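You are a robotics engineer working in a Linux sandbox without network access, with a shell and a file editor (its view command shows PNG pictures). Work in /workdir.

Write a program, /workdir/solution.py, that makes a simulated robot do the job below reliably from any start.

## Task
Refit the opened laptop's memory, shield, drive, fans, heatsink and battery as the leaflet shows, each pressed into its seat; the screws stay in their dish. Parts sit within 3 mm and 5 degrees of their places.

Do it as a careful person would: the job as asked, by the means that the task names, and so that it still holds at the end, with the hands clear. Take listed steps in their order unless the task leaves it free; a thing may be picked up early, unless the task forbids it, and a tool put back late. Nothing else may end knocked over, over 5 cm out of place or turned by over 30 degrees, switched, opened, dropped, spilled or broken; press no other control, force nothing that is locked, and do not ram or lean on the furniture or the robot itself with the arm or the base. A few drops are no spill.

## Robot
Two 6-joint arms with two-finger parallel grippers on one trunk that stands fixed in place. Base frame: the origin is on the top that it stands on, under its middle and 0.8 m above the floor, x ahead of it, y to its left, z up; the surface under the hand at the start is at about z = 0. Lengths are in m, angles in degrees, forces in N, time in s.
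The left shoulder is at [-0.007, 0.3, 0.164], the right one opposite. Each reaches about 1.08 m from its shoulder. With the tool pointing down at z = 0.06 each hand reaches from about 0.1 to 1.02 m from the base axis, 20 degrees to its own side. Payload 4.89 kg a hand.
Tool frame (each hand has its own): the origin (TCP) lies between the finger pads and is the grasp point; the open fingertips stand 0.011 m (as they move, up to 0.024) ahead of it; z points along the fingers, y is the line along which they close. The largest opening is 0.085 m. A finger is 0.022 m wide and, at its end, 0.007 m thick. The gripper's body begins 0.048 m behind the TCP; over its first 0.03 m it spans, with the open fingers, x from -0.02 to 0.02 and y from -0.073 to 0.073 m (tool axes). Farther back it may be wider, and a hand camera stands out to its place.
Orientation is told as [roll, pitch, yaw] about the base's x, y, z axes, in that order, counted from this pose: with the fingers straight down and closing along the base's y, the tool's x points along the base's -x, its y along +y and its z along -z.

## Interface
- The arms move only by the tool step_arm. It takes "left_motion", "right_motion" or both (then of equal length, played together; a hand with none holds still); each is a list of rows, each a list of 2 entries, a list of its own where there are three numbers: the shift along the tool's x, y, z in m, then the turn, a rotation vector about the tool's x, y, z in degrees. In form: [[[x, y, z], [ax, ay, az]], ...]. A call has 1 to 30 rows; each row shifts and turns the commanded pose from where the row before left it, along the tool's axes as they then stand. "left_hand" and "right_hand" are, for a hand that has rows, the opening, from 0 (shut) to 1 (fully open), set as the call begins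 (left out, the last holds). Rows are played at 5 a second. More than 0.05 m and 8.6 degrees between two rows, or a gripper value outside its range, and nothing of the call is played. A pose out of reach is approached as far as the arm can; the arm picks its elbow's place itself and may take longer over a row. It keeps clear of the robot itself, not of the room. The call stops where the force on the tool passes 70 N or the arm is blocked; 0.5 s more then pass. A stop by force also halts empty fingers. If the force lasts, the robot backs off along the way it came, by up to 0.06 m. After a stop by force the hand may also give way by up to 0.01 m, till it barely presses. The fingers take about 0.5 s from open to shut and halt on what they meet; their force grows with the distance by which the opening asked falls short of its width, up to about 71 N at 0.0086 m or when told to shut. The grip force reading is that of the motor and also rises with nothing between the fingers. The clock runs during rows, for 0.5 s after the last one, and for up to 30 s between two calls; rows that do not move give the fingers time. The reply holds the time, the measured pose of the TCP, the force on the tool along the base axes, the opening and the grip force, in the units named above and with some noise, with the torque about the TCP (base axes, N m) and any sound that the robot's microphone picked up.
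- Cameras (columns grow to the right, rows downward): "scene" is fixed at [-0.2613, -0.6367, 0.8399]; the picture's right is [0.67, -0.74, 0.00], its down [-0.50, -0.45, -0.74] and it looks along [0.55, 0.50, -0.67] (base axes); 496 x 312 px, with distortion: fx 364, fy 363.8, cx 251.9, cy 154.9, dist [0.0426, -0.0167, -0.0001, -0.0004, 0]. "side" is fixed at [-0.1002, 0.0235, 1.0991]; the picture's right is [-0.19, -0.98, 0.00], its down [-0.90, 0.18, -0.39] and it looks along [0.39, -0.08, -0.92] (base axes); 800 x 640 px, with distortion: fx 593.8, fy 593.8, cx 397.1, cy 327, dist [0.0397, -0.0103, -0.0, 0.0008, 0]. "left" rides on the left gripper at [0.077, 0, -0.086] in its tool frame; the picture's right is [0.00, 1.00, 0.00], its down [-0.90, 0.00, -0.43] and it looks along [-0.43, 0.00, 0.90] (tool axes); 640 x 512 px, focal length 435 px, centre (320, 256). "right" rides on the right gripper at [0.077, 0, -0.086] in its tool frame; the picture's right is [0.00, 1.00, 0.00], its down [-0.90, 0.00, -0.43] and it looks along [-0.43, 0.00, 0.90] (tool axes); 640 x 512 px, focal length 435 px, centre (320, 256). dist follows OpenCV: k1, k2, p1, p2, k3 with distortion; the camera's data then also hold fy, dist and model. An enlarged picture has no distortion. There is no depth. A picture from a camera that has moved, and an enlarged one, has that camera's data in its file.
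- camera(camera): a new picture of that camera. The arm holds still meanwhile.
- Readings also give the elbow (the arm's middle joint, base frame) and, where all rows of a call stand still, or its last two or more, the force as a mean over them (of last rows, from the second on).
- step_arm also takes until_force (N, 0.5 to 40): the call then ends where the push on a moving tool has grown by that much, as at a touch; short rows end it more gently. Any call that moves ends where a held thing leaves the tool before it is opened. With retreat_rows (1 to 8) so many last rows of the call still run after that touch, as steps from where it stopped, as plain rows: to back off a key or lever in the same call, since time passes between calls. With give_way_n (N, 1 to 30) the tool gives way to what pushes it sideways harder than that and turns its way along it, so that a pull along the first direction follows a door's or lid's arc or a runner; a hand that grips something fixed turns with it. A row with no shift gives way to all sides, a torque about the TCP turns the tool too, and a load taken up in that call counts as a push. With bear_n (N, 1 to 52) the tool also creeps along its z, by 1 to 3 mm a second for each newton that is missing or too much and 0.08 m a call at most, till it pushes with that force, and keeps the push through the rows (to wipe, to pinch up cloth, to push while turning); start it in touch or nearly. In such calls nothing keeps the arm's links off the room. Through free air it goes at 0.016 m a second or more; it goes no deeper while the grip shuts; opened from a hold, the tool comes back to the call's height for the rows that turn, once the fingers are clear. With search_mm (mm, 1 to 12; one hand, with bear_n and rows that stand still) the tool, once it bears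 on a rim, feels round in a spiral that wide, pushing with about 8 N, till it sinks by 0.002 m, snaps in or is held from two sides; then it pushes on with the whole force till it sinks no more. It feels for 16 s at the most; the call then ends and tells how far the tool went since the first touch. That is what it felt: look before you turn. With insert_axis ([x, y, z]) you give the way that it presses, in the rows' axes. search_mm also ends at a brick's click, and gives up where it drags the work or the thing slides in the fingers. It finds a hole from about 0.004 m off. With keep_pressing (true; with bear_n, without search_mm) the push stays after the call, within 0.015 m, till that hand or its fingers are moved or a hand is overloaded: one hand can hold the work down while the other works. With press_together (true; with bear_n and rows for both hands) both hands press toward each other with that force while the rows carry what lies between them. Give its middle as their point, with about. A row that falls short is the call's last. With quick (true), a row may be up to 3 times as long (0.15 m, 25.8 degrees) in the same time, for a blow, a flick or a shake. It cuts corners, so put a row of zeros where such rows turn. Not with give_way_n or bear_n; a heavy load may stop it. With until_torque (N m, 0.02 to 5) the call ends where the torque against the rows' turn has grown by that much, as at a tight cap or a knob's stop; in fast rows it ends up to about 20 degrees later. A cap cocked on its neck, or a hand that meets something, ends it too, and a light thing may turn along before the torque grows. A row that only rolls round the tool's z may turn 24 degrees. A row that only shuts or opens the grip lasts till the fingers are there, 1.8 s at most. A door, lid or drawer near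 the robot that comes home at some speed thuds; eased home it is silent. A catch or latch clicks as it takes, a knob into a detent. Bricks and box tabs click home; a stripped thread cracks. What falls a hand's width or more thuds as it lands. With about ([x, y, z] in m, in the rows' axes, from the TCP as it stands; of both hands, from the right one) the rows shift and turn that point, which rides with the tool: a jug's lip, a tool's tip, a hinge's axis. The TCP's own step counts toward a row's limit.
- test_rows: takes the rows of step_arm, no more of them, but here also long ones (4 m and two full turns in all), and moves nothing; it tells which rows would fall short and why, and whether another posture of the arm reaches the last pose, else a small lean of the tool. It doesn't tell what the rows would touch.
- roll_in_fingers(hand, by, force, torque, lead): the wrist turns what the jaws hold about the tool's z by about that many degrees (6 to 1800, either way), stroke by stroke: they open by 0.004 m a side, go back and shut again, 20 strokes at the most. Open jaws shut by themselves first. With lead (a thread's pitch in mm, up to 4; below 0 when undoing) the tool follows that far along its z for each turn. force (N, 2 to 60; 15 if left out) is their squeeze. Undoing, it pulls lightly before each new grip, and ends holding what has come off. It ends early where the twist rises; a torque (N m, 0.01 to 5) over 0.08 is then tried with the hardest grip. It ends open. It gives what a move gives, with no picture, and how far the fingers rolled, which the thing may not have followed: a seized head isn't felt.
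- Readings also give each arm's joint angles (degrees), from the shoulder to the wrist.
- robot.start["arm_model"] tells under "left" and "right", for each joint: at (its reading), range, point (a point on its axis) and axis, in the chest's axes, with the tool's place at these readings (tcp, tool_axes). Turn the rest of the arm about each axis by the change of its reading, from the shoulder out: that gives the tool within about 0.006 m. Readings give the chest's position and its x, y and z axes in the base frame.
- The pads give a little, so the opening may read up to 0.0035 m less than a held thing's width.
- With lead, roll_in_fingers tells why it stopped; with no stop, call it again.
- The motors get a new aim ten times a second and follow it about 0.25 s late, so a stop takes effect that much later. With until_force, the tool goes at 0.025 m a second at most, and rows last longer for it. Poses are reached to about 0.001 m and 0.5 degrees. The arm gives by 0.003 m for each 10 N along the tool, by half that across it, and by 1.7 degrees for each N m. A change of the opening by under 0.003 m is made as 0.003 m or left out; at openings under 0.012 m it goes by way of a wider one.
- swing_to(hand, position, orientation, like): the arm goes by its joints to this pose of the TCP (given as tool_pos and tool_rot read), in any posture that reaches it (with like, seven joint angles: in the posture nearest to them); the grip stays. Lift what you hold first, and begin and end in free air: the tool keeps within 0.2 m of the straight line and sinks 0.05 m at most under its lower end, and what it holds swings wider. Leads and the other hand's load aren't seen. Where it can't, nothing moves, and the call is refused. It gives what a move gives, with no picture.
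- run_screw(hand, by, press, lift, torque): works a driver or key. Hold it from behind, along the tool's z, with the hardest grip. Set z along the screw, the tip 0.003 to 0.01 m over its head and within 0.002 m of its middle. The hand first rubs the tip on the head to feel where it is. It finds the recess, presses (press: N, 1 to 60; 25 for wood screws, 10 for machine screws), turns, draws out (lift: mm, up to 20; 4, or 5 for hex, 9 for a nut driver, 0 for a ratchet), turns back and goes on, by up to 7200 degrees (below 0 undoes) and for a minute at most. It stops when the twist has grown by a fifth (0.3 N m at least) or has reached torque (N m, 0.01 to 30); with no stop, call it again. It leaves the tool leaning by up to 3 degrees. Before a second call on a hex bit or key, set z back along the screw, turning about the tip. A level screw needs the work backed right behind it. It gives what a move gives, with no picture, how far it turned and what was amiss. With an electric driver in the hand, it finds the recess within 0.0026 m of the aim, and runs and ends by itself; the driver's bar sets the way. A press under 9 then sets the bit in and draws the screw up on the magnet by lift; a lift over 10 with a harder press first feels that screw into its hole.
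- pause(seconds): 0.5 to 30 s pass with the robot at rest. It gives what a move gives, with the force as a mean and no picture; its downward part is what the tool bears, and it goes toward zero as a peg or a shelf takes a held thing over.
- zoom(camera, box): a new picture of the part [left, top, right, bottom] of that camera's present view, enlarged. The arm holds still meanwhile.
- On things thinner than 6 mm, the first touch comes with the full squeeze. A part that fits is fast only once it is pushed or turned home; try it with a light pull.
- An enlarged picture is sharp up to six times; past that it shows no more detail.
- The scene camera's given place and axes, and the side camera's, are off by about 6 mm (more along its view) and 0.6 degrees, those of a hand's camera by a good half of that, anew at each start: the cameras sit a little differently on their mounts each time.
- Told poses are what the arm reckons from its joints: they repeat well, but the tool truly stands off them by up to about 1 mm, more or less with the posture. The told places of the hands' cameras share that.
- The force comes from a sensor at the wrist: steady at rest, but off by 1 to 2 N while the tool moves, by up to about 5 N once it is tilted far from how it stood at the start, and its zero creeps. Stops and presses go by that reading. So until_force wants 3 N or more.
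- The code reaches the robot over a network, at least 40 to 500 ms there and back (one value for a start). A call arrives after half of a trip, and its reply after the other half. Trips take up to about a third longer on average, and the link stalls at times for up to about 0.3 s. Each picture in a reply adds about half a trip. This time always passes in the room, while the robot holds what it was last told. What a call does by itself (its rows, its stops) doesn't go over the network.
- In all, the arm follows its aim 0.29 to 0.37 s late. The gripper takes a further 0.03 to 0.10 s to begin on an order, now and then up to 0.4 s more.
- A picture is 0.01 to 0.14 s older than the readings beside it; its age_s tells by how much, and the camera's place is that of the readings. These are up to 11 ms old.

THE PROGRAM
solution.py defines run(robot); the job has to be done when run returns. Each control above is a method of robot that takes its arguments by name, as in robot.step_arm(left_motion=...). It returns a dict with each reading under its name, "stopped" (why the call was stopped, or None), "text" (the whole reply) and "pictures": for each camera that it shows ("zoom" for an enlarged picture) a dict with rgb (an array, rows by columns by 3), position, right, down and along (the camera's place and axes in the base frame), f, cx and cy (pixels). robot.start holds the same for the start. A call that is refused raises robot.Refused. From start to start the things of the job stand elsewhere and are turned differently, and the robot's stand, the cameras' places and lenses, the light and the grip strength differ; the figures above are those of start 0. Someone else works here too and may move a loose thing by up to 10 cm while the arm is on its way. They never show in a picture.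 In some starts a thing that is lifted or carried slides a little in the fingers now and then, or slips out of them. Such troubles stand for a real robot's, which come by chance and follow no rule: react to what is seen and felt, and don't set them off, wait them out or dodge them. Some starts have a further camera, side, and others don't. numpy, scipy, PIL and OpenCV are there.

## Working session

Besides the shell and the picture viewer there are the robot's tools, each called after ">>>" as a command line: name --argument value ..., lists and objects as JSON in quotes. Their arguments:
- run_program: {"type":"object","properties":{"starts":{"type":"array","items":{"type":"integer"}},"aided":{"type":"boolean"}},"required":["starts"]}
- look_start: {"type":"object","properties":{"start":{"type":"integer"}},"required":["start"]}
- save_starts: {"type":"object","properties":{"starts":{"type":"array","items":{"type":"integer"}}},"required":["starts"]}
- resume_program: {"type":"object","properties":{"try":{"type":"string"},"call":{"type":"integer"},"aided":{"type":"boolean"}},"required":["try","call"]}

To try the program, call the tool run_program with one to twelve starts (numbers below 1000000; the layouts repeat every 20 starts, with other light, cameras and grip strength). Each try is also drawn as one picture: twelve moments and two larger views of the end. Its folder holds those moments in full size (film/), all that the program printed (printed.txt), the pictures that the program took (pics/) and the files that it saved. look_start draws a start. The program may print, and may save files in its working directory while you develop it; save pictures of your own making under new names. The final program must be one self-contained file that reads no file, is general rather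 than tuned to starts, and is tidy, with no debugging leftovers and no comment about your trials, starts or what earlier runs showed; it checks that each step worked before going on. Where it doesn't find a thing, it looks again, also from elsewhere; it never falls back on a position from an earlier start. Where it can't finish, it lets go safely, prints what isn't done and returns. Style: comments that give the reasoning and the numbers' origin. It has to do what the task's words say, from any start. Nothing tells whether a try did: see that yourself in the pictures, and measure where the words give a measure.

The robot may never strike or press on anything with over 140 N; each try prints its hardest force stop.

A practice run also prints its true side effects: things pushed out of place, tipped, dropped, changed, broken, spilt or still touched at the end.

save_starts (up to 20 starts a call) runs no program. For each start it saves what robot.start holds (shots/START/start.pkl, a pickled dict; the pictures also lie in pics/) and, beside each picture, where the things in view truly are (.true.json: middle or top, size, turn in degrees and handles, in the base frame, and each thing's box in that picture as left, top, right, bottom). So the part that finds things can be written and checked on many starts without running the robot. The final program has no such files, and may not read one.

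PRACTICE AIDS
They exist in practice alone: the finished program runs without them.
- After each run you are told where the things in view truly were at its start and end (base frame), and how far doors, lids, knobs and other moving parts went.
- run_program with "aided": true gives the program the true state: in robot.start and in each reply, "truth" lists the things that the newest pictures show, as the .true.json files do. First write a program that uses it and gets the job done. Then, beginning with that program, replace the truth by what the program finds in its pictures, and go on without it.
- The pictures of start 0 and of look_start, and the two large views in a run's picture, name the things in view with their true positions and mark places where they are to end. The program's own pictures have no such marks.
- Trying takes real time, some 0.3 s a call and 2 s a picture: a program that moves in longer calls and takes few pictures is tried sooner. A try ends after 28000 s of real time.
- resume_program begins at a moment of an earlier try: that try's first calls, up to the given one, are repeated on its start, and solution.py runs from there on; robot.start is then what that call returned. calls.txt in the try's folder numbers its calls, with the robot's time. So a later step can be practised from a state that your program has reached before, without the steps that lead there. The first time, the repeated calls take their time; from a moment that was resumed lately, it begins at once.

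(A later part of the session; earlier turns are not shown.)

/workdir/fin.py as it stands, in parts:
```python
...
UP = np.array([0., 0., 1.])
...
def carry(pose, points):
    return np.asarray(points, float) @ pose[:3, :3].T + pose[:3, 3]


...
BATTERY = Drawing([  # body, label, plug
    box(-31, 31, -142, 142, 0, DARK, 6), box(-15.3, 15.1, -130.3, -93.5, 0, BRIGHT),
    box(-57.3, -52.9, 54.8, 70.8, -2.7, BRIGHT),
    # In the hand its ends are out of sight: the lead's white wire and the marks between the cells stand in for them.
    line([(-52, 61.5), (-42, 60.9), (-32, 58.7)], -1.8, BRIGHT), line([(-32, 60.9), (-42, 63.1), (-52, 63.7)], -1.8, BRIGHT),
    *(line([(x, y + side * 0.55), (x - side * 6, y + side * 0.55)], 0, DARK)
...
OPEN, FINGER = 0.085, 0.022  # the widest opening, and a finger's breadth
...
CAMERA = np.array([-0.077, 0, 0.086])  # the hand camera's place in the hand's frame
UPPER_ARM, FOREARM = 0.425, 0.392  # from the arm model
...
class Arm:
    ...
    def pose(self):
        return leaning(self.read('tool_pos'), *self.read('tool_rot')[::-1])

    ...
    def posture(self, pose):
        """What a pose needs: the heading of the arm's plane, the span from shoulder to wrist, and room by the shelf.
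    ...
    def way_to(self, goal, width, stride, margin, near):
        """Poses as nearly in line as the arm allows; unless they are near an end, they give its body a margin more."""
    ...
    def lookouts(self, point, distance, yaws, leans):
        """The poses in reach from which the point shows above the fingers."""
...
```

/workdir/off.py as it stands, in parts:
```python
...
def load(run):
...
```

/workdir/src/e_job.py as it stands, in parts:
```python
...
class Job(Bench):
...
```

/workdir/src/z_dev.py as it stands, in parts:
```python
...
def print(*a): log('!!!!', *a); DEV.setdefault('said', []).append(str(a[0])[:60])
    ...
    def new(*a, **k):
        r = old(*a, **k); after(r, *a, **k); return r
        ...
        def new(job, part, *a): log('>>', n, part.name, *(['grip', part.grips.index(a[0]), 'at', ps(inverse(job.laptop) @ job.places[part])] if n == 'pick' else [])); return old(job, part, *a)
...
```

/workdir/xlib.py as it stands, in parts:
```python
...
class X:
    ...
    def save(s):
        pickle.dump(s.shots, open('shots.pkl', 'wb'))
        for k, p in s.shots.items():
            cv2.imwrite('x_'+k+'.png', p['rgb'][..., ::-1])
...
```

```bash
cd /workdir && python3 ev.py 113 | tail -40; cat src/z_dev.py
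```

```text
113_start62
  brown ok [0-89] g0 p
  black ok [89-159] g0 p
  heatsink ok [159-292] g0!between g0!between g0 SH p
113_start63
  brown ok [0-82] g0 p
  black ok [82-149] g0 p
  heatsink ok [149-235] g0 R p
113_start64
  brown ok [0-86] g0 p
  black ok [86-146] g0 p
  heatsink ok [146-266] g0 R R pp
113_start65
  brown ok [0-87] g0 p
  black ok [87-150] g0 p
  heatsink ok [150-238] g0 R p
113_start66
  brown ok [0-95] g0 p
  black ok [95-155] g0 p
  heatsink ok [155-313] g0 R SH SH ppppp
113_start67
  brown ok [0-79] g0 p
  black ok [79-137] g0 p
  heatsink ok [137-217] g0 R p
113_start68
  brown ok [0-84] g0 p
  black ok [84-145] g0 p
  heatsink ok [145-257] g0!held g0 R p
113_start69
  brown ok [0-78] g0 p
  black ok [78-135] g0 p
  heatsink ok [135-217] g0 R p
113_start72
  brown ok [0-75] g0 p
  black ok [75-134] g0 p
  heatsink ok [134-230] g0!between g1 R p
113_start78
  brown ok [0-94] g0 p
  black ok [94-156] g0 p
  heatsink ok [156-220] g0 R p


# ======================================================================== development only
import pickle, time as _time, traceback
np.set_printoptions(precision=2, suppress=True, linewidth=170)
DEV = dict(n=0, link=None, shots={}, states={}, cpu=0)
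NAMES = {id(v): k for k, v in list(globals().items()) if isinstance(v, Drawing)}
def ps(T): return 'None' if T is None else '(%.2f %.2f %.2f | %.2f %.2f %.2f)' % (*T[:3, 3] * 1000, *turn_of(T))
import builtins
def log(*a):
    with open('log.txt', 'a') as f: builtins.print('%3d %6.1f' % (DEV['n'], DEV['link'].now['time_s'] if DEV['link'] else 0), *a, file=f)
def print(*a): log('!!!!', *a); DEV.setdefault('said', []).append(str(a[0])[:60])
def _wrap(owner, name, after):
    old = getattr(owner, name) if not isinstance(owner, dict) else owner[name]
    def new(*a, **k):
        r = old(*a, **k); after(r, *a, **k); return r
    if isinstance(owner, dict): owner[name] = new
    else: setattr(owner, name, new)
def _call(r, link, name, **k):
    if DEV.get('job'): DEV['states'][DEV['n']] = snapshot(DEV['job'])
    DEV['n'] += 1; DEV['link'] = link; DEV['truth'] = r.get('truth') or DEV.get('truth')
    notes = [l[:200] for l in r['text'].split('\n') if l.startswith(('heard', 'stopped'))]
    if name == 'step_arm':
        h = 'left' if 'left_motion' in k else 'right'
        if notes or 'bear_n' in k or 'until_force' in k or (h + '_hand' in k and not np.any(k[h + '_motion'])):
            T = leaning(r[h + '_tool_pos'], *r[h + '_tool_rot'][::-1])
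            log('   ', h, {x: round(v, 3) for x, v in k.items() if isinstance(v, (int, float))}, 'tip', carry(T, -UP * tip_ahead(r[h + '_grip_width'])) * 1000, r[h + '_tool_rot'],
                'F', r[h + '_contact_force'], 'w', r[h + '_grip_width'], r[h + '_grasp_force'], [n[:22] + n[30:62] if n.startswith('stopped in') and 'changed' in n else n for n in notes] or '')
    if name == 'camera':
        DEV['pic'] = r['pictures'][k['camera']]
_wrap(Link, 'call', _call)
_wrap(Job, '__init__', lambda r, job, robot: DEV.update(job=job, link=job.link))
BY = {p.name: p for p in PARTS}
def snapshot(job):
    return pickle.dumps(dict(laptop=job.laptop, places={p.name: T for p, T in job.places.items()}, seated={p.name: T for p, T in job.seated.items()},
        sounds=list(job.link.sounds), hushed=job.hushed, arm=job.arm.name, arms={a.name: (a.mount, a.calibrated) for a in job.arms}))
def restore(robot, state, n):
    robot.start.setdefault('arm_model', {h: dict(point=[[0.06, y, 0.0]]) for h, y in (('left', 0.42), ('right', -0.42))})
    job, s = Job(robot), pickle.loads(state); DEV['n'] = n
    job.laptop = s['laptop']; job.places = {BY[k]: T for k, T in s['places'].items()}; job.seated = {BY[k]: T for k, T in s['seated'].items()}
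    job.link.sounds += s.get('sounds', ['snap'] * len(job.seated)); DEV['ns'] = len(job.link.sounds); job.hushed = s.get('hushed', len(job.seated))
    for a in job.arms:
        a.mount[:], a.calibrated = s['arms'][a.name]
        if a.name == s['arm']: job.arm = a
    return job
def truth(*names):
    for t in DEV['truth'] or []:
        if any(n in t['name'] for n in names) and 'blue' not in t['name']: log('   TRUE', t['name'], t['centre'], t.get('yaw'), t.get('tilt'), t.get('foot_top_z'))
def _look(v, arm):
    v.n = DEV['n']
    DEV['shots'][v.n] = dict(jpg=cv2.imencode('.jpg', DEV['pic']['rgb'], [1, 95])[1], cam={k: x for k, x in DEV['pic'].items() if k != 'rgb'}, arm=arm.name, hand=arm.pose, width=arm.width, mount=arm.mount.copy(), truth=DEV['truth'], fits=[])
_wrap(Arm, 'look', _look)
def _locate(r, drawing, guess, views, radius, turn, covers=(), **k):
    log('  locate', NAMES[id(drawing)], [v.n for v in views], ps(r[0]), '%.2f' % r[1], 'moved', ps(inverse(guess) @ r[0]))
    for v in views: DEV['shots'][v.n]['fits'].append(dict(name=NAMES[id(drawing)], pose=r[0], share=r[1], guess=guess, views=[v.n for v in views], covers=[(NAMES[id(d)], T) for d, T in covers], options=k, radius=radius, turn=turn))
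_wrap(globals(), 'locate', _locate)
_wrap(Bench, 'spot_laptop', lambda r, job, v: log('  spot laptop', v.n, ps(r)))
_wrap(Bench, 'spot_part', lambda r, job, part, v: log('  spot', part.name, v.n, ps(r)))
_wrap(Arm, 'push', lambda r, arm, f: DEV.setdefault('pushes', []).append('%d:%.2f%s' % (f, DEV['job'].height() * 1000, '' if DEV.get('ns', 0) == len(arm.link.sounds) else str(arm.link.sounds[DEV.get('ns', 0):]))) or DEV.update(ns=len(arm.link.sounds)))
_wrap(Job, 'touch', lambda r, job, part, spot, *a: DEV.update(pushes=['t:%.2f%s' % (job.height() * 1000, job.link.sounds[DEV.get('ns', 0):] or '')], ns=len(job.link.sounds)))
_wrap(Job, 'bear_down', lambda r, job, part, spot, forces: log('PRESSED', part.name, '%.0f' % (spot[1] * 1000), 'proud %.2f' % (float(DEV['pushes'][0][2:].split('[')[0]) - carry(job.laptop @ part.seat, spot)[2] * 1000), 'loose', job.loose(), job.arm.name, job.arm.read('tool_rot')[1], *DEV['pushes'], job.link.sounds[DEV['ns']:] or ''))
_wrap(Bench, 'calibrate', lambda r, job, g: log('calibrated', r, job.arm.name, ps(job.arm.mount), 'laptop', ps(job.laptop)))
_wrap(Job, 'sight_both', lambda r, job, part, held: log(' offset', part.name, ps(job.offset(part, job.arm.pose @ r[0])), 'held', ps(r[0]), r[1]))
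_wrap(Job, 'inspect', lambda r, job, part: (log(' INSPECT', part.name, job.arm.name, ps(r[1])), truth(TRUE[part.name])))
def _state(off, H=[p for p in PARTS if len(p.ends)][0]):
    (rx, ry, rz), (lx, ly, lz) = (carry(off, H.ends) - H.ends) * 1000
    return '[y%.2f Lx%.1f z%.1f Rx%.1f z%.1f p%.1f]' % (off[1, 3] * 1000, lx, lz, rx, rz, turn_of(off)[1])
_wrap(Job, 'inspect', lambda r, job, part: len(part.ends) and part.miss(r[1]) < 0.03 and log('HSTATE', _state(r[1]), 'loose', job.loose(), ''.join(w[0] for w in job.link.sounds[job.hushed:])))
_wrap(Job, 'refit', lambda r, job, part: log('==== SEATED', part.name, ps(inverse(part.seat) @ job.seated[part])))
TRUE = {'memory': 'memory module', 'drive': 'teal ssd', 'shield': 'shield', 'brown fan': 'brown cool', 'black fan': 'black cool', 'heatsink': 'heatsink', 'battery': 'laptop battery'}
_wrap(Job, 'proud', lambda r, job, part, spot: abs(spot[1]) > 0.1 and log('FELT %.1f' % (r * 1000)))
for _n in ('slide', 'pick', 'place', 'nudge', 'shuffle', 'rub'):
    def _pre(old, n=_n):
        def new(job, part, *a): log('>>', n, part.name, *(['grip', part.grips.index(a[0]), 'at', ps(inverse(job.laptop) @ job.places[part])] if n == 'pick' else [])); return old(job, part, *a)
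        return new
    setattr(Job, _n, _pre(getattr(Job, _n)))
_run = run
def run(robot):
    t = _time.time()
    try:
        globals().get('dev_run', _run)(robot)
    except Exception:
        log(traceback.format_exc(limit=-4)); builtins.print(traceback.format_exc(limit=0)[-150:])
    DEV['states'][DEV['n']] = snapshot(DEV['job'])
    pickle.dump(DEV['shots'], open('shots.pkl', 'wb')); pickle.dump(DEV['states'], open('states.pkl', 'wb'))
    job = DEV['job']
    builtins.print('real %.0f s; %d troubles; ' % (_time.time() - t, len(DEV.get('said', []))) + ''.join(x[0] for x in job.link.sounds), len(job.seated), 'seated')
_follow = Arm.follow
def follow(arm, poses, width=None, **k):
    """simulated slip: the fingers open after DEV['drop'] metres of the carry"""
    if DEV.get('drop') is not None and arm.read('grasp_force') > 3:
        last = arm.pose
        for i, p in enumerate(poses):
            DEV['drop'] -= np.linalg.norm((p - last)[:2, 3]); last = p
            if DEV['drop'] < 0:
                DEV['drop'] = None; _follow(arm, poses[:i + 1], width, **k)
                log('#### DROP at', ps(inverse(DEV['job'].laptop) @ arm.pose))
                try: _follow(arm, poses[i:i + 3], arm.width + 0.006)
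                except Trouble: pass
                raise Slip('dropped')
    return _follow(arm, poses, width, **k)
Arm.follow = follow
def with_drops(robot, counts, seed, span=(0.03, 0.98)):
    rng = np.random.default_rng(seed + int(robot.start['pictures']['left']['rgb'].sum()) % 100000); counts = dict(counts)
    old = Job.approach
    def approach(job, part, held):
        if counts.get(part.name):
            counts[part.name] -= 1
            DEV['drop'] = rng.uniform(*span) * np.linalg.norm((job.laptop @ part.seat - job.arm.pose @ held)[:2, 3])
        try: return old(job, part, held)
        finally: DEV['drop'] = None
    Job.approach = approach
```

```bash
cd /workdir && tail -130 runs/111_start72/calls.txt | head -40; python3 - <<'EOF'
from off import *
S=load('111_72')
for s in S[-75:-50]:
    print(s['n'],s['arm'],s['hand'][:3,3]*1000,Rotation.from_matrix(s['hand'][:3,:3]).as_euler('xyz',degrees=True))
EOF
```

```text
718 1595.5 s camera
719 1604.5 s step_arm
720 1604.8 s camera
721 1607.2 s step_arm
722 1607.5 s camera
723 1615.3 s step_arm
724 1615.5 s camera
725 1620.9 s step_arm
726 1621.2 s camera
727 1625.0 s step_arm
728 1626.5 s step_arm
729 1628.0 s step_arm
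730 1631.4 s step_arm
731 1631.6 s camera
732 1634.7 s step_arm
733 1634.9 s camera
734 1644.0 s step_arm
735 1644.3 s camera
736 1649.8 s step_arm
737 1650.0 s camera
738 1654.4 s step_arm
739 1655.9 s step_arm
740 1657.4 s step_arm
741 1660.8 s step_arm
742 1661.0 s camera
743 1664.0 s step_arm
744 1664.2 s camera
745 1674.0 s step_arm
746 1674.2 s camera
747 1679.8 s step_arm
748 1680.0 s camera
749 1684.4 s step_arm
750 1685.9 s step_arm
751 1687.4 s step_arm
752 1690.8 s step_arm
753 1691.0 s camera
754 1694.0 s step_arm
755 1694.3 s camera
756 1703.9 s step_arm
757 1704.1 s camera
651 left [531.8 -84.  146.7] [ -0.2 -11.9  24.9]
653 left [ 615.  -192.   140.6] [-0.2 12.3  0.3]
655 left [ 557.2 -189.6  149.9] [  0.3 -12.  -25.2]
657 left [300.1 -79.6 299.3] [-0.1 11.6 -0.1]
659 left [ 564.2 -142.5  149.9] [  0.  -11.6 -24.9]
664 left [531.  -76.7 147.2] [ -0.  -12.  -25.4]
666 left [531.7 -84.  147.1] [  0.5 -11.9  25. ]
668 left [299.8 -80.2 299.9] [-0.1 11.9  0.2]
670 left [ 564.8 -142.9  151.7] [ -0.  -11.9 -25.2]
675 left [531.4 -76.6 146.5] [  0.2 -11.9 -25.1]
677 left [531.8 -83.9 147. ] [ -0.1 -11.8  25.2]
679 left [ 614.1 -190.7  141.8] [-0.  11.7  0.3]
681 left [ 556.5 -186.3  151.9] [ -0.3 -12.  -24.9]
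683 left [300.6 -80.6 300.2] [ 0.  12.1  0. ]
685 left [ 564.6 -143.6  151.6] [  0.1 -12.1 -25.3]
690 left [531.3 -76.5 146.8] [  0.3 -11.9 -25. ]
692 left [531.9 -83.4 147. ] [ -0.3 -12.1  25. ]
694 left [301.1 -80.1 301.4] [-0.1 12.2  0.2]
696 left [ 564.3 -143.9  151.5] [  0.1 -12.  -25.2]
701 left [531.3 -76.5 147. ] [ -0.  -12.1 -24.9]
703 left [531.8 -83.6 146.6] [ -0.1 -11.9  24.8]
705 left [ 614.7 -192.4  140.9] [ 0.4 12.   0.1]
707 left [ 556.6 -189.4  150.1] [ -0.1 -12.4 -24.8]
709 left [301.8 -80.6 300.6] [ 0.  12.1 -0.3]
711 left [ 564.6 -141.4  151.1] [  0.2 -11.8 -24.7]
```

View /workdir/runs/111_start72/film.png

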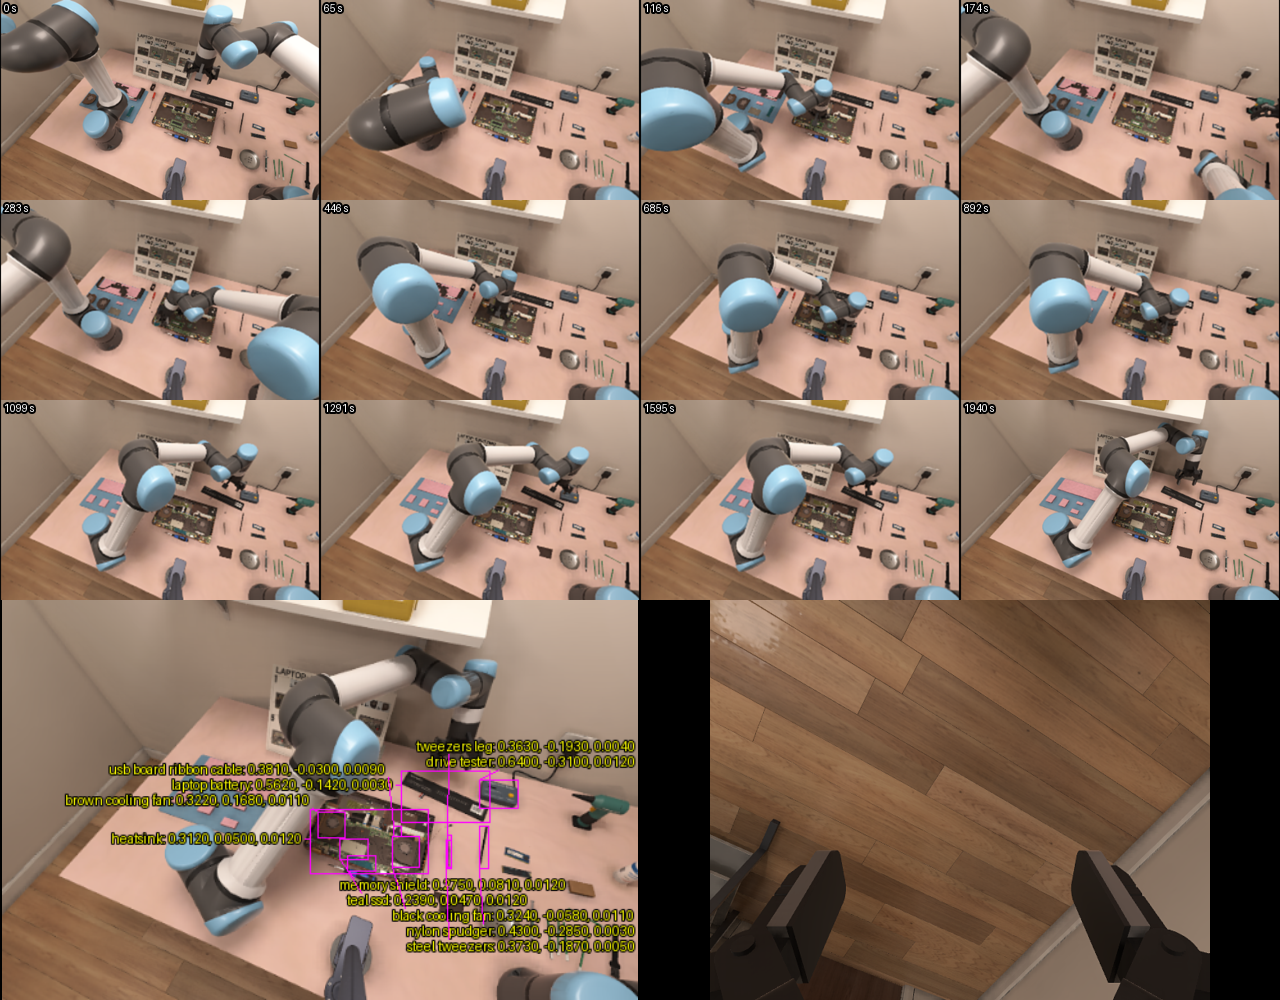

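```bash
cd /workdir && python3 - <<'EOF'
from off import *
S=load('111_72')
for s in S:
    if 470<s['n']<560: print(s['n'],s['arm'],s['hand'][:3,3]*1000,Rotation.from_matrix(s['hand'][:3,:3]).as_euler('xyz',degrees=True))
st=pickle.load(open('shots/0/start.pkl','rb')); job=Job(types.SimpleNamespace(start=st)); arm=job.arms[0]
print(st['arm_model']['left'])
for p in arm.lookouts(np.array([0.562,-0.142,0.005]),max(0.19,1.6*BATTERY.size),(-25, 25, 0, -55, 55), (4, 12, -4, 20, -12, 28, -20, -28)):
    print(p[:3,3]*1000,Rotation.from_matrix(p[:3,:3]).as_euler('xyz',degrees=True),np.array(arm.posture(p))*[1,1000,1000])
EOF
grep -n "" runs/111_start72/calls.txt | sed -n 480,520p
```

```text
476 left [333.8  39.8 205. ] [  0.1   4.1 -24.8]
478 left [284.8  36.5 204.7] [ -0.2 -12.3  24.9]
480 left [298.8 799.1 301.6] [ 0.2 12.4  0.3]
482 left [300.6 -50.8 302.5] [-0.  12.   0.1]
484 left [533.  -78.9 145.7] [ -0.1 -11.9 -25.3]
486 left [532.5 -84.3 145.9] [ -0.3 -12.2  25.1]
489 left [539.7 -80.6  44.8] [ -2.9   0.  -90.2]
494 left [532.3 -76.5 146.8] [  0.  -11.9 -25.2]
496 left [531.6 -84.  147.3] [ -0.4 -11.9  25.4]
498 left [ 613.5 -192.2  140.8] [ 0.2 12.   0.1]
500 left [ 556.6 -189.5  149.5] [  0.2 -12.3 -24.8]
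502 left [301.9 -79.6 301.3] [ 0.1 12.3 -0.1]
504 left [ 565.  -142.5  152. ] [  0.1 -12.  -24.9]
509 left [531.6 -76.1 147.6] [ -0.  -11.8 -24.7]
511 left [531.4 -83.6 146.7] [  0.3 -12.1  24.5]
513 left [ 556.6 -186.9  152.7] [  0.  -12.1 -25.1]
518 left [531.4 -76.5 147.4] [  0.1 -12.  -25.2]
520 left [531.6 -83.5 147.3] [  0.2 -12.   25.1]
522 left [ 614.6 -192.7  141.9] [ 0.  11.6  0.3]
524 left [ 556.8 -189.7  151. ] [ -0.1 -12.2 -25.1]
526 left [301.5 -79.6 300.2] [ 0.1 12.   0.1]
528 left [ 563.9 -143.4  151.8] [ -0. -12. -25.]
533 left [531.1 -76.9 147.2] [ -0.1 -12.  -24.9]
535 left [532.3 -83.4 147.4] [ -0.1 -11.9  24.9]
537 left [ 614.4 -190.6  141.5] [ 0.2 12.   0.1]
539 left [ 556.5 -186.3  151.7] [  0.4 -12.1 -24.9]
541 left [301.6 -79.8 300.1] [-0.1 12.1 -0.1]
543 left [ 564.4 -142.5  151.2] [  0.1 -11.9 -24.9]
548 left [531.7 -76.6 148.1] [  0.3 -11.9 -24.8]
550 left [531.4 -83.9 146.8] [ -0.1 -11.9  24.8]
552 left [ 614.8 -191.6  141.5] [ 0.  12.   0.1]
554 left [ 557.4 -189.3  150.4] [ -0.1 -11.8 -25. ]
556 left [300.1 -79.9 299.4] [ 0.2 11.6 -0. ]
558 left [ 564.3 -142.4  150.3] [ -0.1 -11.9 -25. ]
{'at': [29.26, -7.1, 0.0, 98.11, 91.01, 89.99, 29.21], 'range': [[-170.0, 170.0], [-95.0, 112.0], [0.0, 0.0], [2.0, 164.0], [-66.0, 273.0], [-170.0, 170.0], [-175.0, 175.0]], 'point': [[0.06, 0.42, 0.0], [-0.0074, 0.2996, 0.0], [-0.0074, 0.2996, 0.0], [0.0107, 0.4396, 0.4218], [0.3527, 0.248, 0.4149], [0.2906, 0.1372, 0.4149], [0.3778, 0.0883, 0.3149]], 'axis': [[0.0, 0.0, -1.0], [0.4887, 0.8724, 0.0], [0.0, 0.0, 0.0], [0.4887, 0.8724, 0.0], [-0.4887, -0.8724, 0.0], [0.8724, -0.4887, 0.0001], [0.0, 0.0002, 1.0]], 'slides': [False, False, False, False, False, False, False], 'tcp': [0.3778, 0.0883, 0.1729], 'tool_axes': [[-1.0, 0.0008, 0.0], [0.0008, 1.0, -0.0002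], [0.0, -0.0002, -1.0]]}
[ 629.6 -142.   128.6] [ 0. 20.  0.] [-31.8 787.   94.5]
[ 554.6 -138.6  145.6] [  0. -12. -25.] [-39.1 621.8  95.9]
[ 554.6 -145.4  145.6] [ -0. -12.  25.] [-42.1 661.3  87. ]
[ 553.9 -142.   145.6] [  0. -12.   0.] [-40.9 637.7  93.6]
[ 557.3 -135.3  145.6] [ -0. -12. -55.] [-36.5 617.4  92. ]
[ 536.9 -130.3  143.1] [  0. -20. -25.] [-40.2 572.3 115.9]
[ 536.9 -153.7  143.1] [ -0. -20.  25.] [-46.  647.7 110.4]
[ 534.4 -142.   143.1] [  0. -20.   0.] [-43.8 603.  119.7]
[ 546.1 -119.4  143.1] [  0. -20. -55.] [-35.1 563.1 109.5]
[ 546.1 -164.6  143.1] [ -0. -20.  55.] [-46.3 708.   88.6]
[ 519.8 -122.3  137.9] [  0. -28. -25.] [-41.5 525.3 153. ]
[ 519.8 -161.7  137.9] [  0. -28.  25.] [-49.8 636.5 141.7]
[ 515.4 -142.   137.9] [  0. -28.   0.] [-46.9 571.1 161.6]
[ 535.3 -103.8  137.9] [  0. -28. -55.] [-33.4 510.5 131.8]
[ 535.3 -180.2  137.9] [ -0. -28.  55.] [-49.8 723.7 105.7]
480:480 972.1 s camera
481:481 981.2 s step_arm
482:482 981.4 s camera
483:483 986.3 s step_arm
484:484 986.5 s camera
485:485 989.5 s step_arm
486:486 989.8 s camera
487:487 995.4 s step_arm
488:488 996.9 s step_arm
489:489 997.1 s camera
490:490 998.8 s step_arm
491:491 1000.7 s step_arm
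492:492 1002.0 s step_arm
493:493 1005.5 s step_arm
494:494 1005.8 s camera
495:495 1008.8 s step_arm
496:496 1009.0 s camera
497:497 1018.5 s step_arm
498:498 1018.8 s camera
499:499 1021.2 s step_arm
500:500 1021.5 s camera
501:501 1029.8 s step_arm
502:502 1030.0 s camera
503:503 1035.5 s step_arm
504:504 1035.8 s camera
505:505 1039.4 s step_arm
506:506 1040.9 s step_arm
507:507 1042.3 s step_arm
508:508 1045.7 s step_arm
509:509 1046.0 s camera
510:510 1049.0 s step_arm
511:511 1049.2 s camera
512:512 1059.1 s step_arm
513:513 1059.3 s camera
514:514 1062.5 s step_arm
515:515 1064.0 s step_arm
516:516 1065.5 s step_arm
517:517 1068.9 s step_arm
518:518 1069.1 s camera
519:519 1072.1 s step_arm
520:520 1072.4 s camera
```

```bash
cd /workdir && ls shots/ | tr '\n' ' '; ls shots/12/pics; python3 - <<'EOF'
import json,glob
for s in (0,2,12):
    for f in glob.glob('/workdir/shots/%d/pics/*.true.json'%s):
        t=json.load(open(f))
        t=t if isinstance(t,list) else t.get('things',t)
        for x in t:
            if any(w in x['name'] for w in ('shelf','leaflet','wall','box','sheet')): print(s,f.split('/')[-1],x)
EOF
grep -l "blocked" runs/*/printed.txt runs/*/log.txt 2>/dev/null | tail -30
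```

```text
0 1 10 11 12 13 14 15 16 17 18 19 2 3 4 5 6 7 8 9 000_left.json
000_left.png
000_left.true.json
000_right.json
000_right.png
000_right.true.json
000_scene.json
000_scene.png
000_scene.true.json
000_side.json
000_side.png
000_side.true.json
0 000_side.true.json {'name': 'laptop leaflet', 'centre': [0.584, -0.058, 0.133], 'size': [0.42, 0.193, 0.265], 'yaw': -90.0, 'tilt': 0, 'foot_top_z': [0.0, 0.265], 'box': [270, 112, 481, 291]}
0 000_scene.true.json {'name': 'laptop leaflet', 'centre': [0.584, -0.058, 0.133], 'size': [0.42, 0.193, 0.265], 'yaw': -90.0, 'tilt': 0, 'foot_top_z': [0.0, 0.265], 'box': [223, 116, 348, 181]}
0 000_right.true.json {'name': 'laptop leaflet', 'centre': [0.584, -0.058, 0.133], 'size': [0.42, 0.193, 0.265], 'yaw': -90.0, 'tilt': 0, 'foot_top_z': [0.0, 0.265], 'box': [531, 0, 640, 210]}
0 000_left.true.json {'name': 'laptop leaflet', 'centre': [0.584, -0.058, 0.133], 'size': [0.42, 0.193, 0.265], 'yaw': -90.0, 'tilt': 0, 'foot_top_z': [0.0, 0.265], 'box': [0, 244, 409, 512]}
runs/007_start4/printed.txt
runs/017_start4/printed.txt
runs/033_start4/printed.txt
runs/111_start72/printed.txt
runs/035_start12/log.txt
```

```bash
cd /workdir && python3 - <<'EOF'
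from off import *
S=load('111_72')
st=pickle.load(open('shots/0/start.pkl','rb')); job=Job(types.SimpleNamespace(start=st)); arm=job.arms[0]
s=[s for s in S if s['n']==504][0]
def e(p): return Rotation.from_matrix(p[:3,:3]).as_euler('xyz',degrees=True)
def joints(self,pose):
        wrist = carry(pose, UP * 0.242) - self.base
        heading = np.arctan2(wrist[1], wrist[0]) + self.side * np.arcsin(min(1, 0.134 / np.hypot(*wrist[:2])))
        ahead = np.array([np.cos(heading), np.sin(heading), 0])
        link = np.cross(np.cross(UP, ahead), pose[:3, 2])
        bend = wrist - 0.1 * link / np.linalg.norm(link)
        reach = ahead * (bend @ ahead) + UP * bend[2]
        span = np.linalg.norm(reach)
        along = np.clip((UPPER_ARM ** 2 - FOREARM ** 2 + span ** 2) / (2 * span), 0, UPPER_ARM)
        elbow = (along * reach + np.sqrt(UPPER_ARM ** 2 - along ** 2) * np.cross(reach, np.cross(UP, ahead))) / span
        return (self.base+np.vstack([wrist,bend,reach,elbow]))*1000
job.link.now=dict(st); job.link.now['left_tool_pos']=s['hand'][:3,3]; job.link.now['left_tool_rot']=e(s['hand'])
pt=s['hand']@np.r_[CAMERA+max(0.19,1.6*BATTERY.size)*np.array([0.24,0,-0.97]),1]; print(pt)
D=max(0.19,1.6*BATTERY.size)
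poses=arm.lookouts(pt[:3],D,(-25, 25, 0, -55, 55), (4, 12, -4, 20, -12, 28, -20, -28))
eyes = [carry(pose, CAMERA) for pose in poses]
apart = np.minimum(np.linalg.norm(eyes - eyes[0], axis=1), D * np.radians(20))
g=poses[apart.argmax()]; print(g[:3,3]*1000,e(g))
for i,p in enumerate(arm.way_to(g,OPEN,0.03,0.02,0.02)):
    print(i+1,p[:3,3]*1000,e(p),np.array(arm.posture(p))*[1,1000,1000],*joints(arm,p))
EOF
grep -h blocked runs/035_start12/log.txt runs/0{07,17,33}_start4/printed.txt | head
```

```text
[ 0.6 -0.1  0.   1. ]
[ 648.6 -110.2  124.3] [ 0. 28. 25.]
1 [ 571.9 -139.5  148.7] [  0.1  -8.3 -20.4] [-38.2 650.9  80.3] [ 538.8 -127.5  388.2] [461.  -66.2 374.4] [543.9  39.  374.4] [254.6 266.7 509.2]
2 [ 568.1 -136.6  134.9] [  0.   -4.7 -15.8] [-38.  657.6  80. ] [ 549.  -131.4  376.1] [470.3 -70.  368.5] [552.7  35.6 368.5] [262.3 262.2 502.6]
3 [ 565.9 -133.7  122.5] [  0.   -1.1 -11.3] [-37.5 664.8  80.5] [ 561.3 -132.9  364.5] [482.  -72.1 362.8] [563.5  34.2 362.8] [270.7 258.5 495.7]
4 [ 567.8 -130.7  114.3] [ 0.   2.6 -6.8] [-36.6 674.8  80.2] [ 578.5 -132.1  356.1] [498.3 -72.6 360. ] [578.2  35.  360. ] [280.7 256.  487.9]
5 [ 574.7 -127.8  111.1] [ 0.   6.2 -2.2] [-35.4 688.1  80. ] [ 600.8 -128.9  351.7] [519.6 -71.2 360.8] [597.3  38.  360.8] [292.6 254.6 478.7]
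6 [ 575.2 -124.8  101.5] [0.  9.8 2.3] [-34.4 693.6  80.4] [ 616.5 -123.3  340. ] [534.8 -67.4 353.8] [610.5  43.2 353.8] [301.9 254.4 471.5]
7 [ 578.6 -121.9   94.8] [ 0.  13.5  6.9] [-33.1 700.1  80.3] [ 634.5 -115.3  330.1] [552.2 -61.5 348.2] [625.5  50.7 348.2] [311.9 255.5 464. ]
8 [ 589.  -119.    95.1] [ 0.  17.1 11.4] [-31.6 711.8  80. ] [ 658.8 -105.   326.4] [575.7 -53.9 348.4] [645.8  60.2 348.4] [324.2 257.7 454.5]
9 [ 614.3 -116.   110.2] [ 0.  20.7 15.9] [-29.4 737.   80. ] [696.7 -92.6 336.6] [612.5 -45.1 362.3] [678.3  71.6 362.3] [343.1 260.4 437.6]
10 [ 634.  -113.1  119.7] [ 0.  24.4 20.5] [-27.5 754.9  80. ] [727.5 -78.2 340.2] [642.6 -34.1 369.2] [704.4  84.8 369.2] [359.8 264.1 421.6]
11 [ 648.6 -110.2  124.3] [ 0. 28. 25.] [-25.7 765.9  85. ] [751.6 -62.2 338. ] [666.2 -21.  369.9] [724.4  99.7 369.9] [373.  269.1 408.5]
563 1040.4     left {'left_hand': 1.0} tip [592.78 -70.32 114.6 ] [0.4, 25.3, -17.2] F [-1.0, -1.5, 1.2] w 0.0851 0.0 ['stopped in row 5 (leftthe arm was blocked (forearm on ']
564 1041.5     left {} tip [594.68 -73.71 113.5 ] [0.4, 25.3, -17.3] F [-1.0, -1.1, 0.7] w 0.0851 0.0 ['stopped in row 2 (leftthe arm was blocked (forearm on ']
564 1041.5 !!!! battery: the left hand did not arrive: stopped in row 5 (left hand): the arm was blocked (forearm on something outside); the commanded pose is now the measured one
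568 1048.5     left {'left_hand': 1.0} tip [584.55 -65.98 106.73] [0.2, 24.4, -14.6] F [-0.7, -1.2, 1.6] w 0.0851 0.0 ['stopped in row 4 (leftthe arm was blocked; the command']
569 1050.0     left {} tip [597.66 -77.   112.32] [0.1, 24.3, -14.6] F [-1.0, -1.1, 1.1] w 0.0851 0.1 ['stopped in row 3 (leftthe arm was blocked; the command']
569 1050.0 !!!! battery: the left hand did not arrive: stopped in row 4 (left hand): the arm was blocked; the commanded pose is now the measured one
571 1053.7     left {'left_hand': 1.0} tip [598.24 -78.68 113.18] [0.0, 25.0, -18.9] F [-1.2, -1.8, 0.7] w 0.0851 0.0 ['stopped in row 3 (leftthe arm was blocked; the command']
572 1054.7 !!!! battery: the left hand did not arrive: stopped in row 3 (left hand): the arm was blocked; the commanded pose is now the measured one
691 1281.0     left {'left_hand': 1.0} tip [593.09 -70.37 114.2 ] [0.3, 25.3, -18.0] F [-1.1, -1.9, 2.0] w 0.0851 0.0 ['stopped in row 4 (leftthe arm was blocked (forearm on ']
692 1282.1     left {} tip [594.69 -72.67 113.9 ] [0.3, 25.3, -18.1] F [-1.0, -1.9, 1.6] w 0.0851 0.1 ['stopped in row 2 (leftthe arm was blocked; the command']
```

```bash
cd /workdir && python3 - <<'EOF'
from PIL import Image
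ims=[Image.open('shots/%d/pics/000_scene.png'%s) for s in (0,12,14,2)]
W,H=ims[0].size
o=Image.new('RGB',(2*W,2*H))
for i,im in enumerate(ims): o.paste(im.resize((W,H)),((i%2)*W,(i//2)*H))
o.resize((int(3*W),int(3*H))).save('v/a.png')
EOF
ls runs/111_start72/film; ls runs/111_start72/pics | tail -5
```

```text
00_0s.png
01_65s.png
02_116s.png
03_174s.png
04_283s.png
05_446s.png
06_685s.png
07_892s.png
08_1099s.png
09_1291s.png
10_1595s.png
11_1940s.png
905_left.png
907_left.json
907_left.png
909_left.json
909_left.png
```

View /workdir/v/a.png

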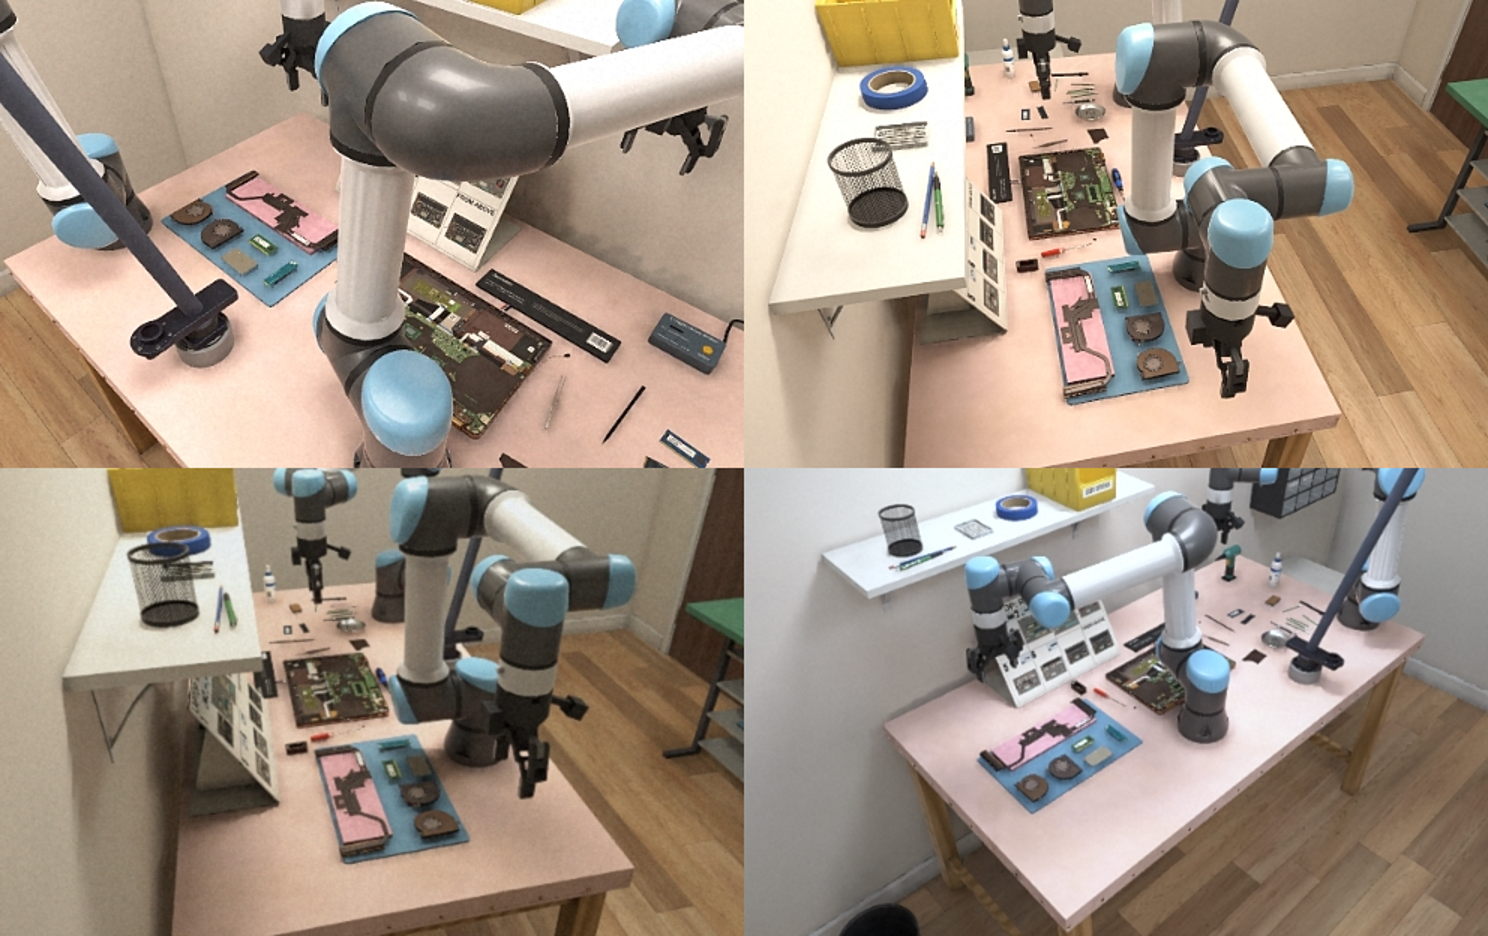

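```bash
cd /workdir && python3 - <<'EOF'
import json,numpy as np,cv2
from PIL import Image
out=[]
for s in (12,14,2,0,4,18):
    j=json.load(open('shots/%d/pics/000_scene.json'%s)); im=cv2.imread('shots/%d/pics/000_scene.png'%s)
    k=2.5; im=cv2.resize(im,None,fx=k,fy=k,interpolation=cv2.INTER_CUBIC)
    R=np.array([j['right'],j['down'],j['along']]); 
    def px(P):
        c=(np.array(P,float)-j['position'])@R.T
        K=np.array([[j.get('fx',j.get('f')),0,j['cx']],[0,j.get('fy',j.get('f')),j['cy']],[0,0,1]])
        u=cv2.projectPoints(c,np.zeros(3),np.zeros(3),K,np.array(j.get('dist',[0]*5),float))[0][:,0]
        return np.int32(u[(c[:,2]>0.2)&(abs(c[:,0]/c[:,2])<1)&(abs(c[:,1]/c[:,2])<1)]*k)
    ys=np.arange(-1.2,1.21,0.1)
    for x,z,col in ((0.5,0.48,(0,0,255)),(0.7,0,(0,255,0)),(0.75,0,(255,0,0)),(0.72,0.48,(255,0,255))):
        for p in px([(x,y,z) for y in ys]): cv2.circle(im,tuple(int(v) for v in p),2,col,-1)
        for p in px([(x,0,z)]): cv2.circle(im,tuple(int(v) for v in p),5,col,1)
    out.append(cv2.resize(im,(900,566)))
cv2.imwrite('v/a.png',np.vstack([np.hstack(out[i:i+2]) for i in (0,2,4)]))
EOF
```

```text
(no output)
```

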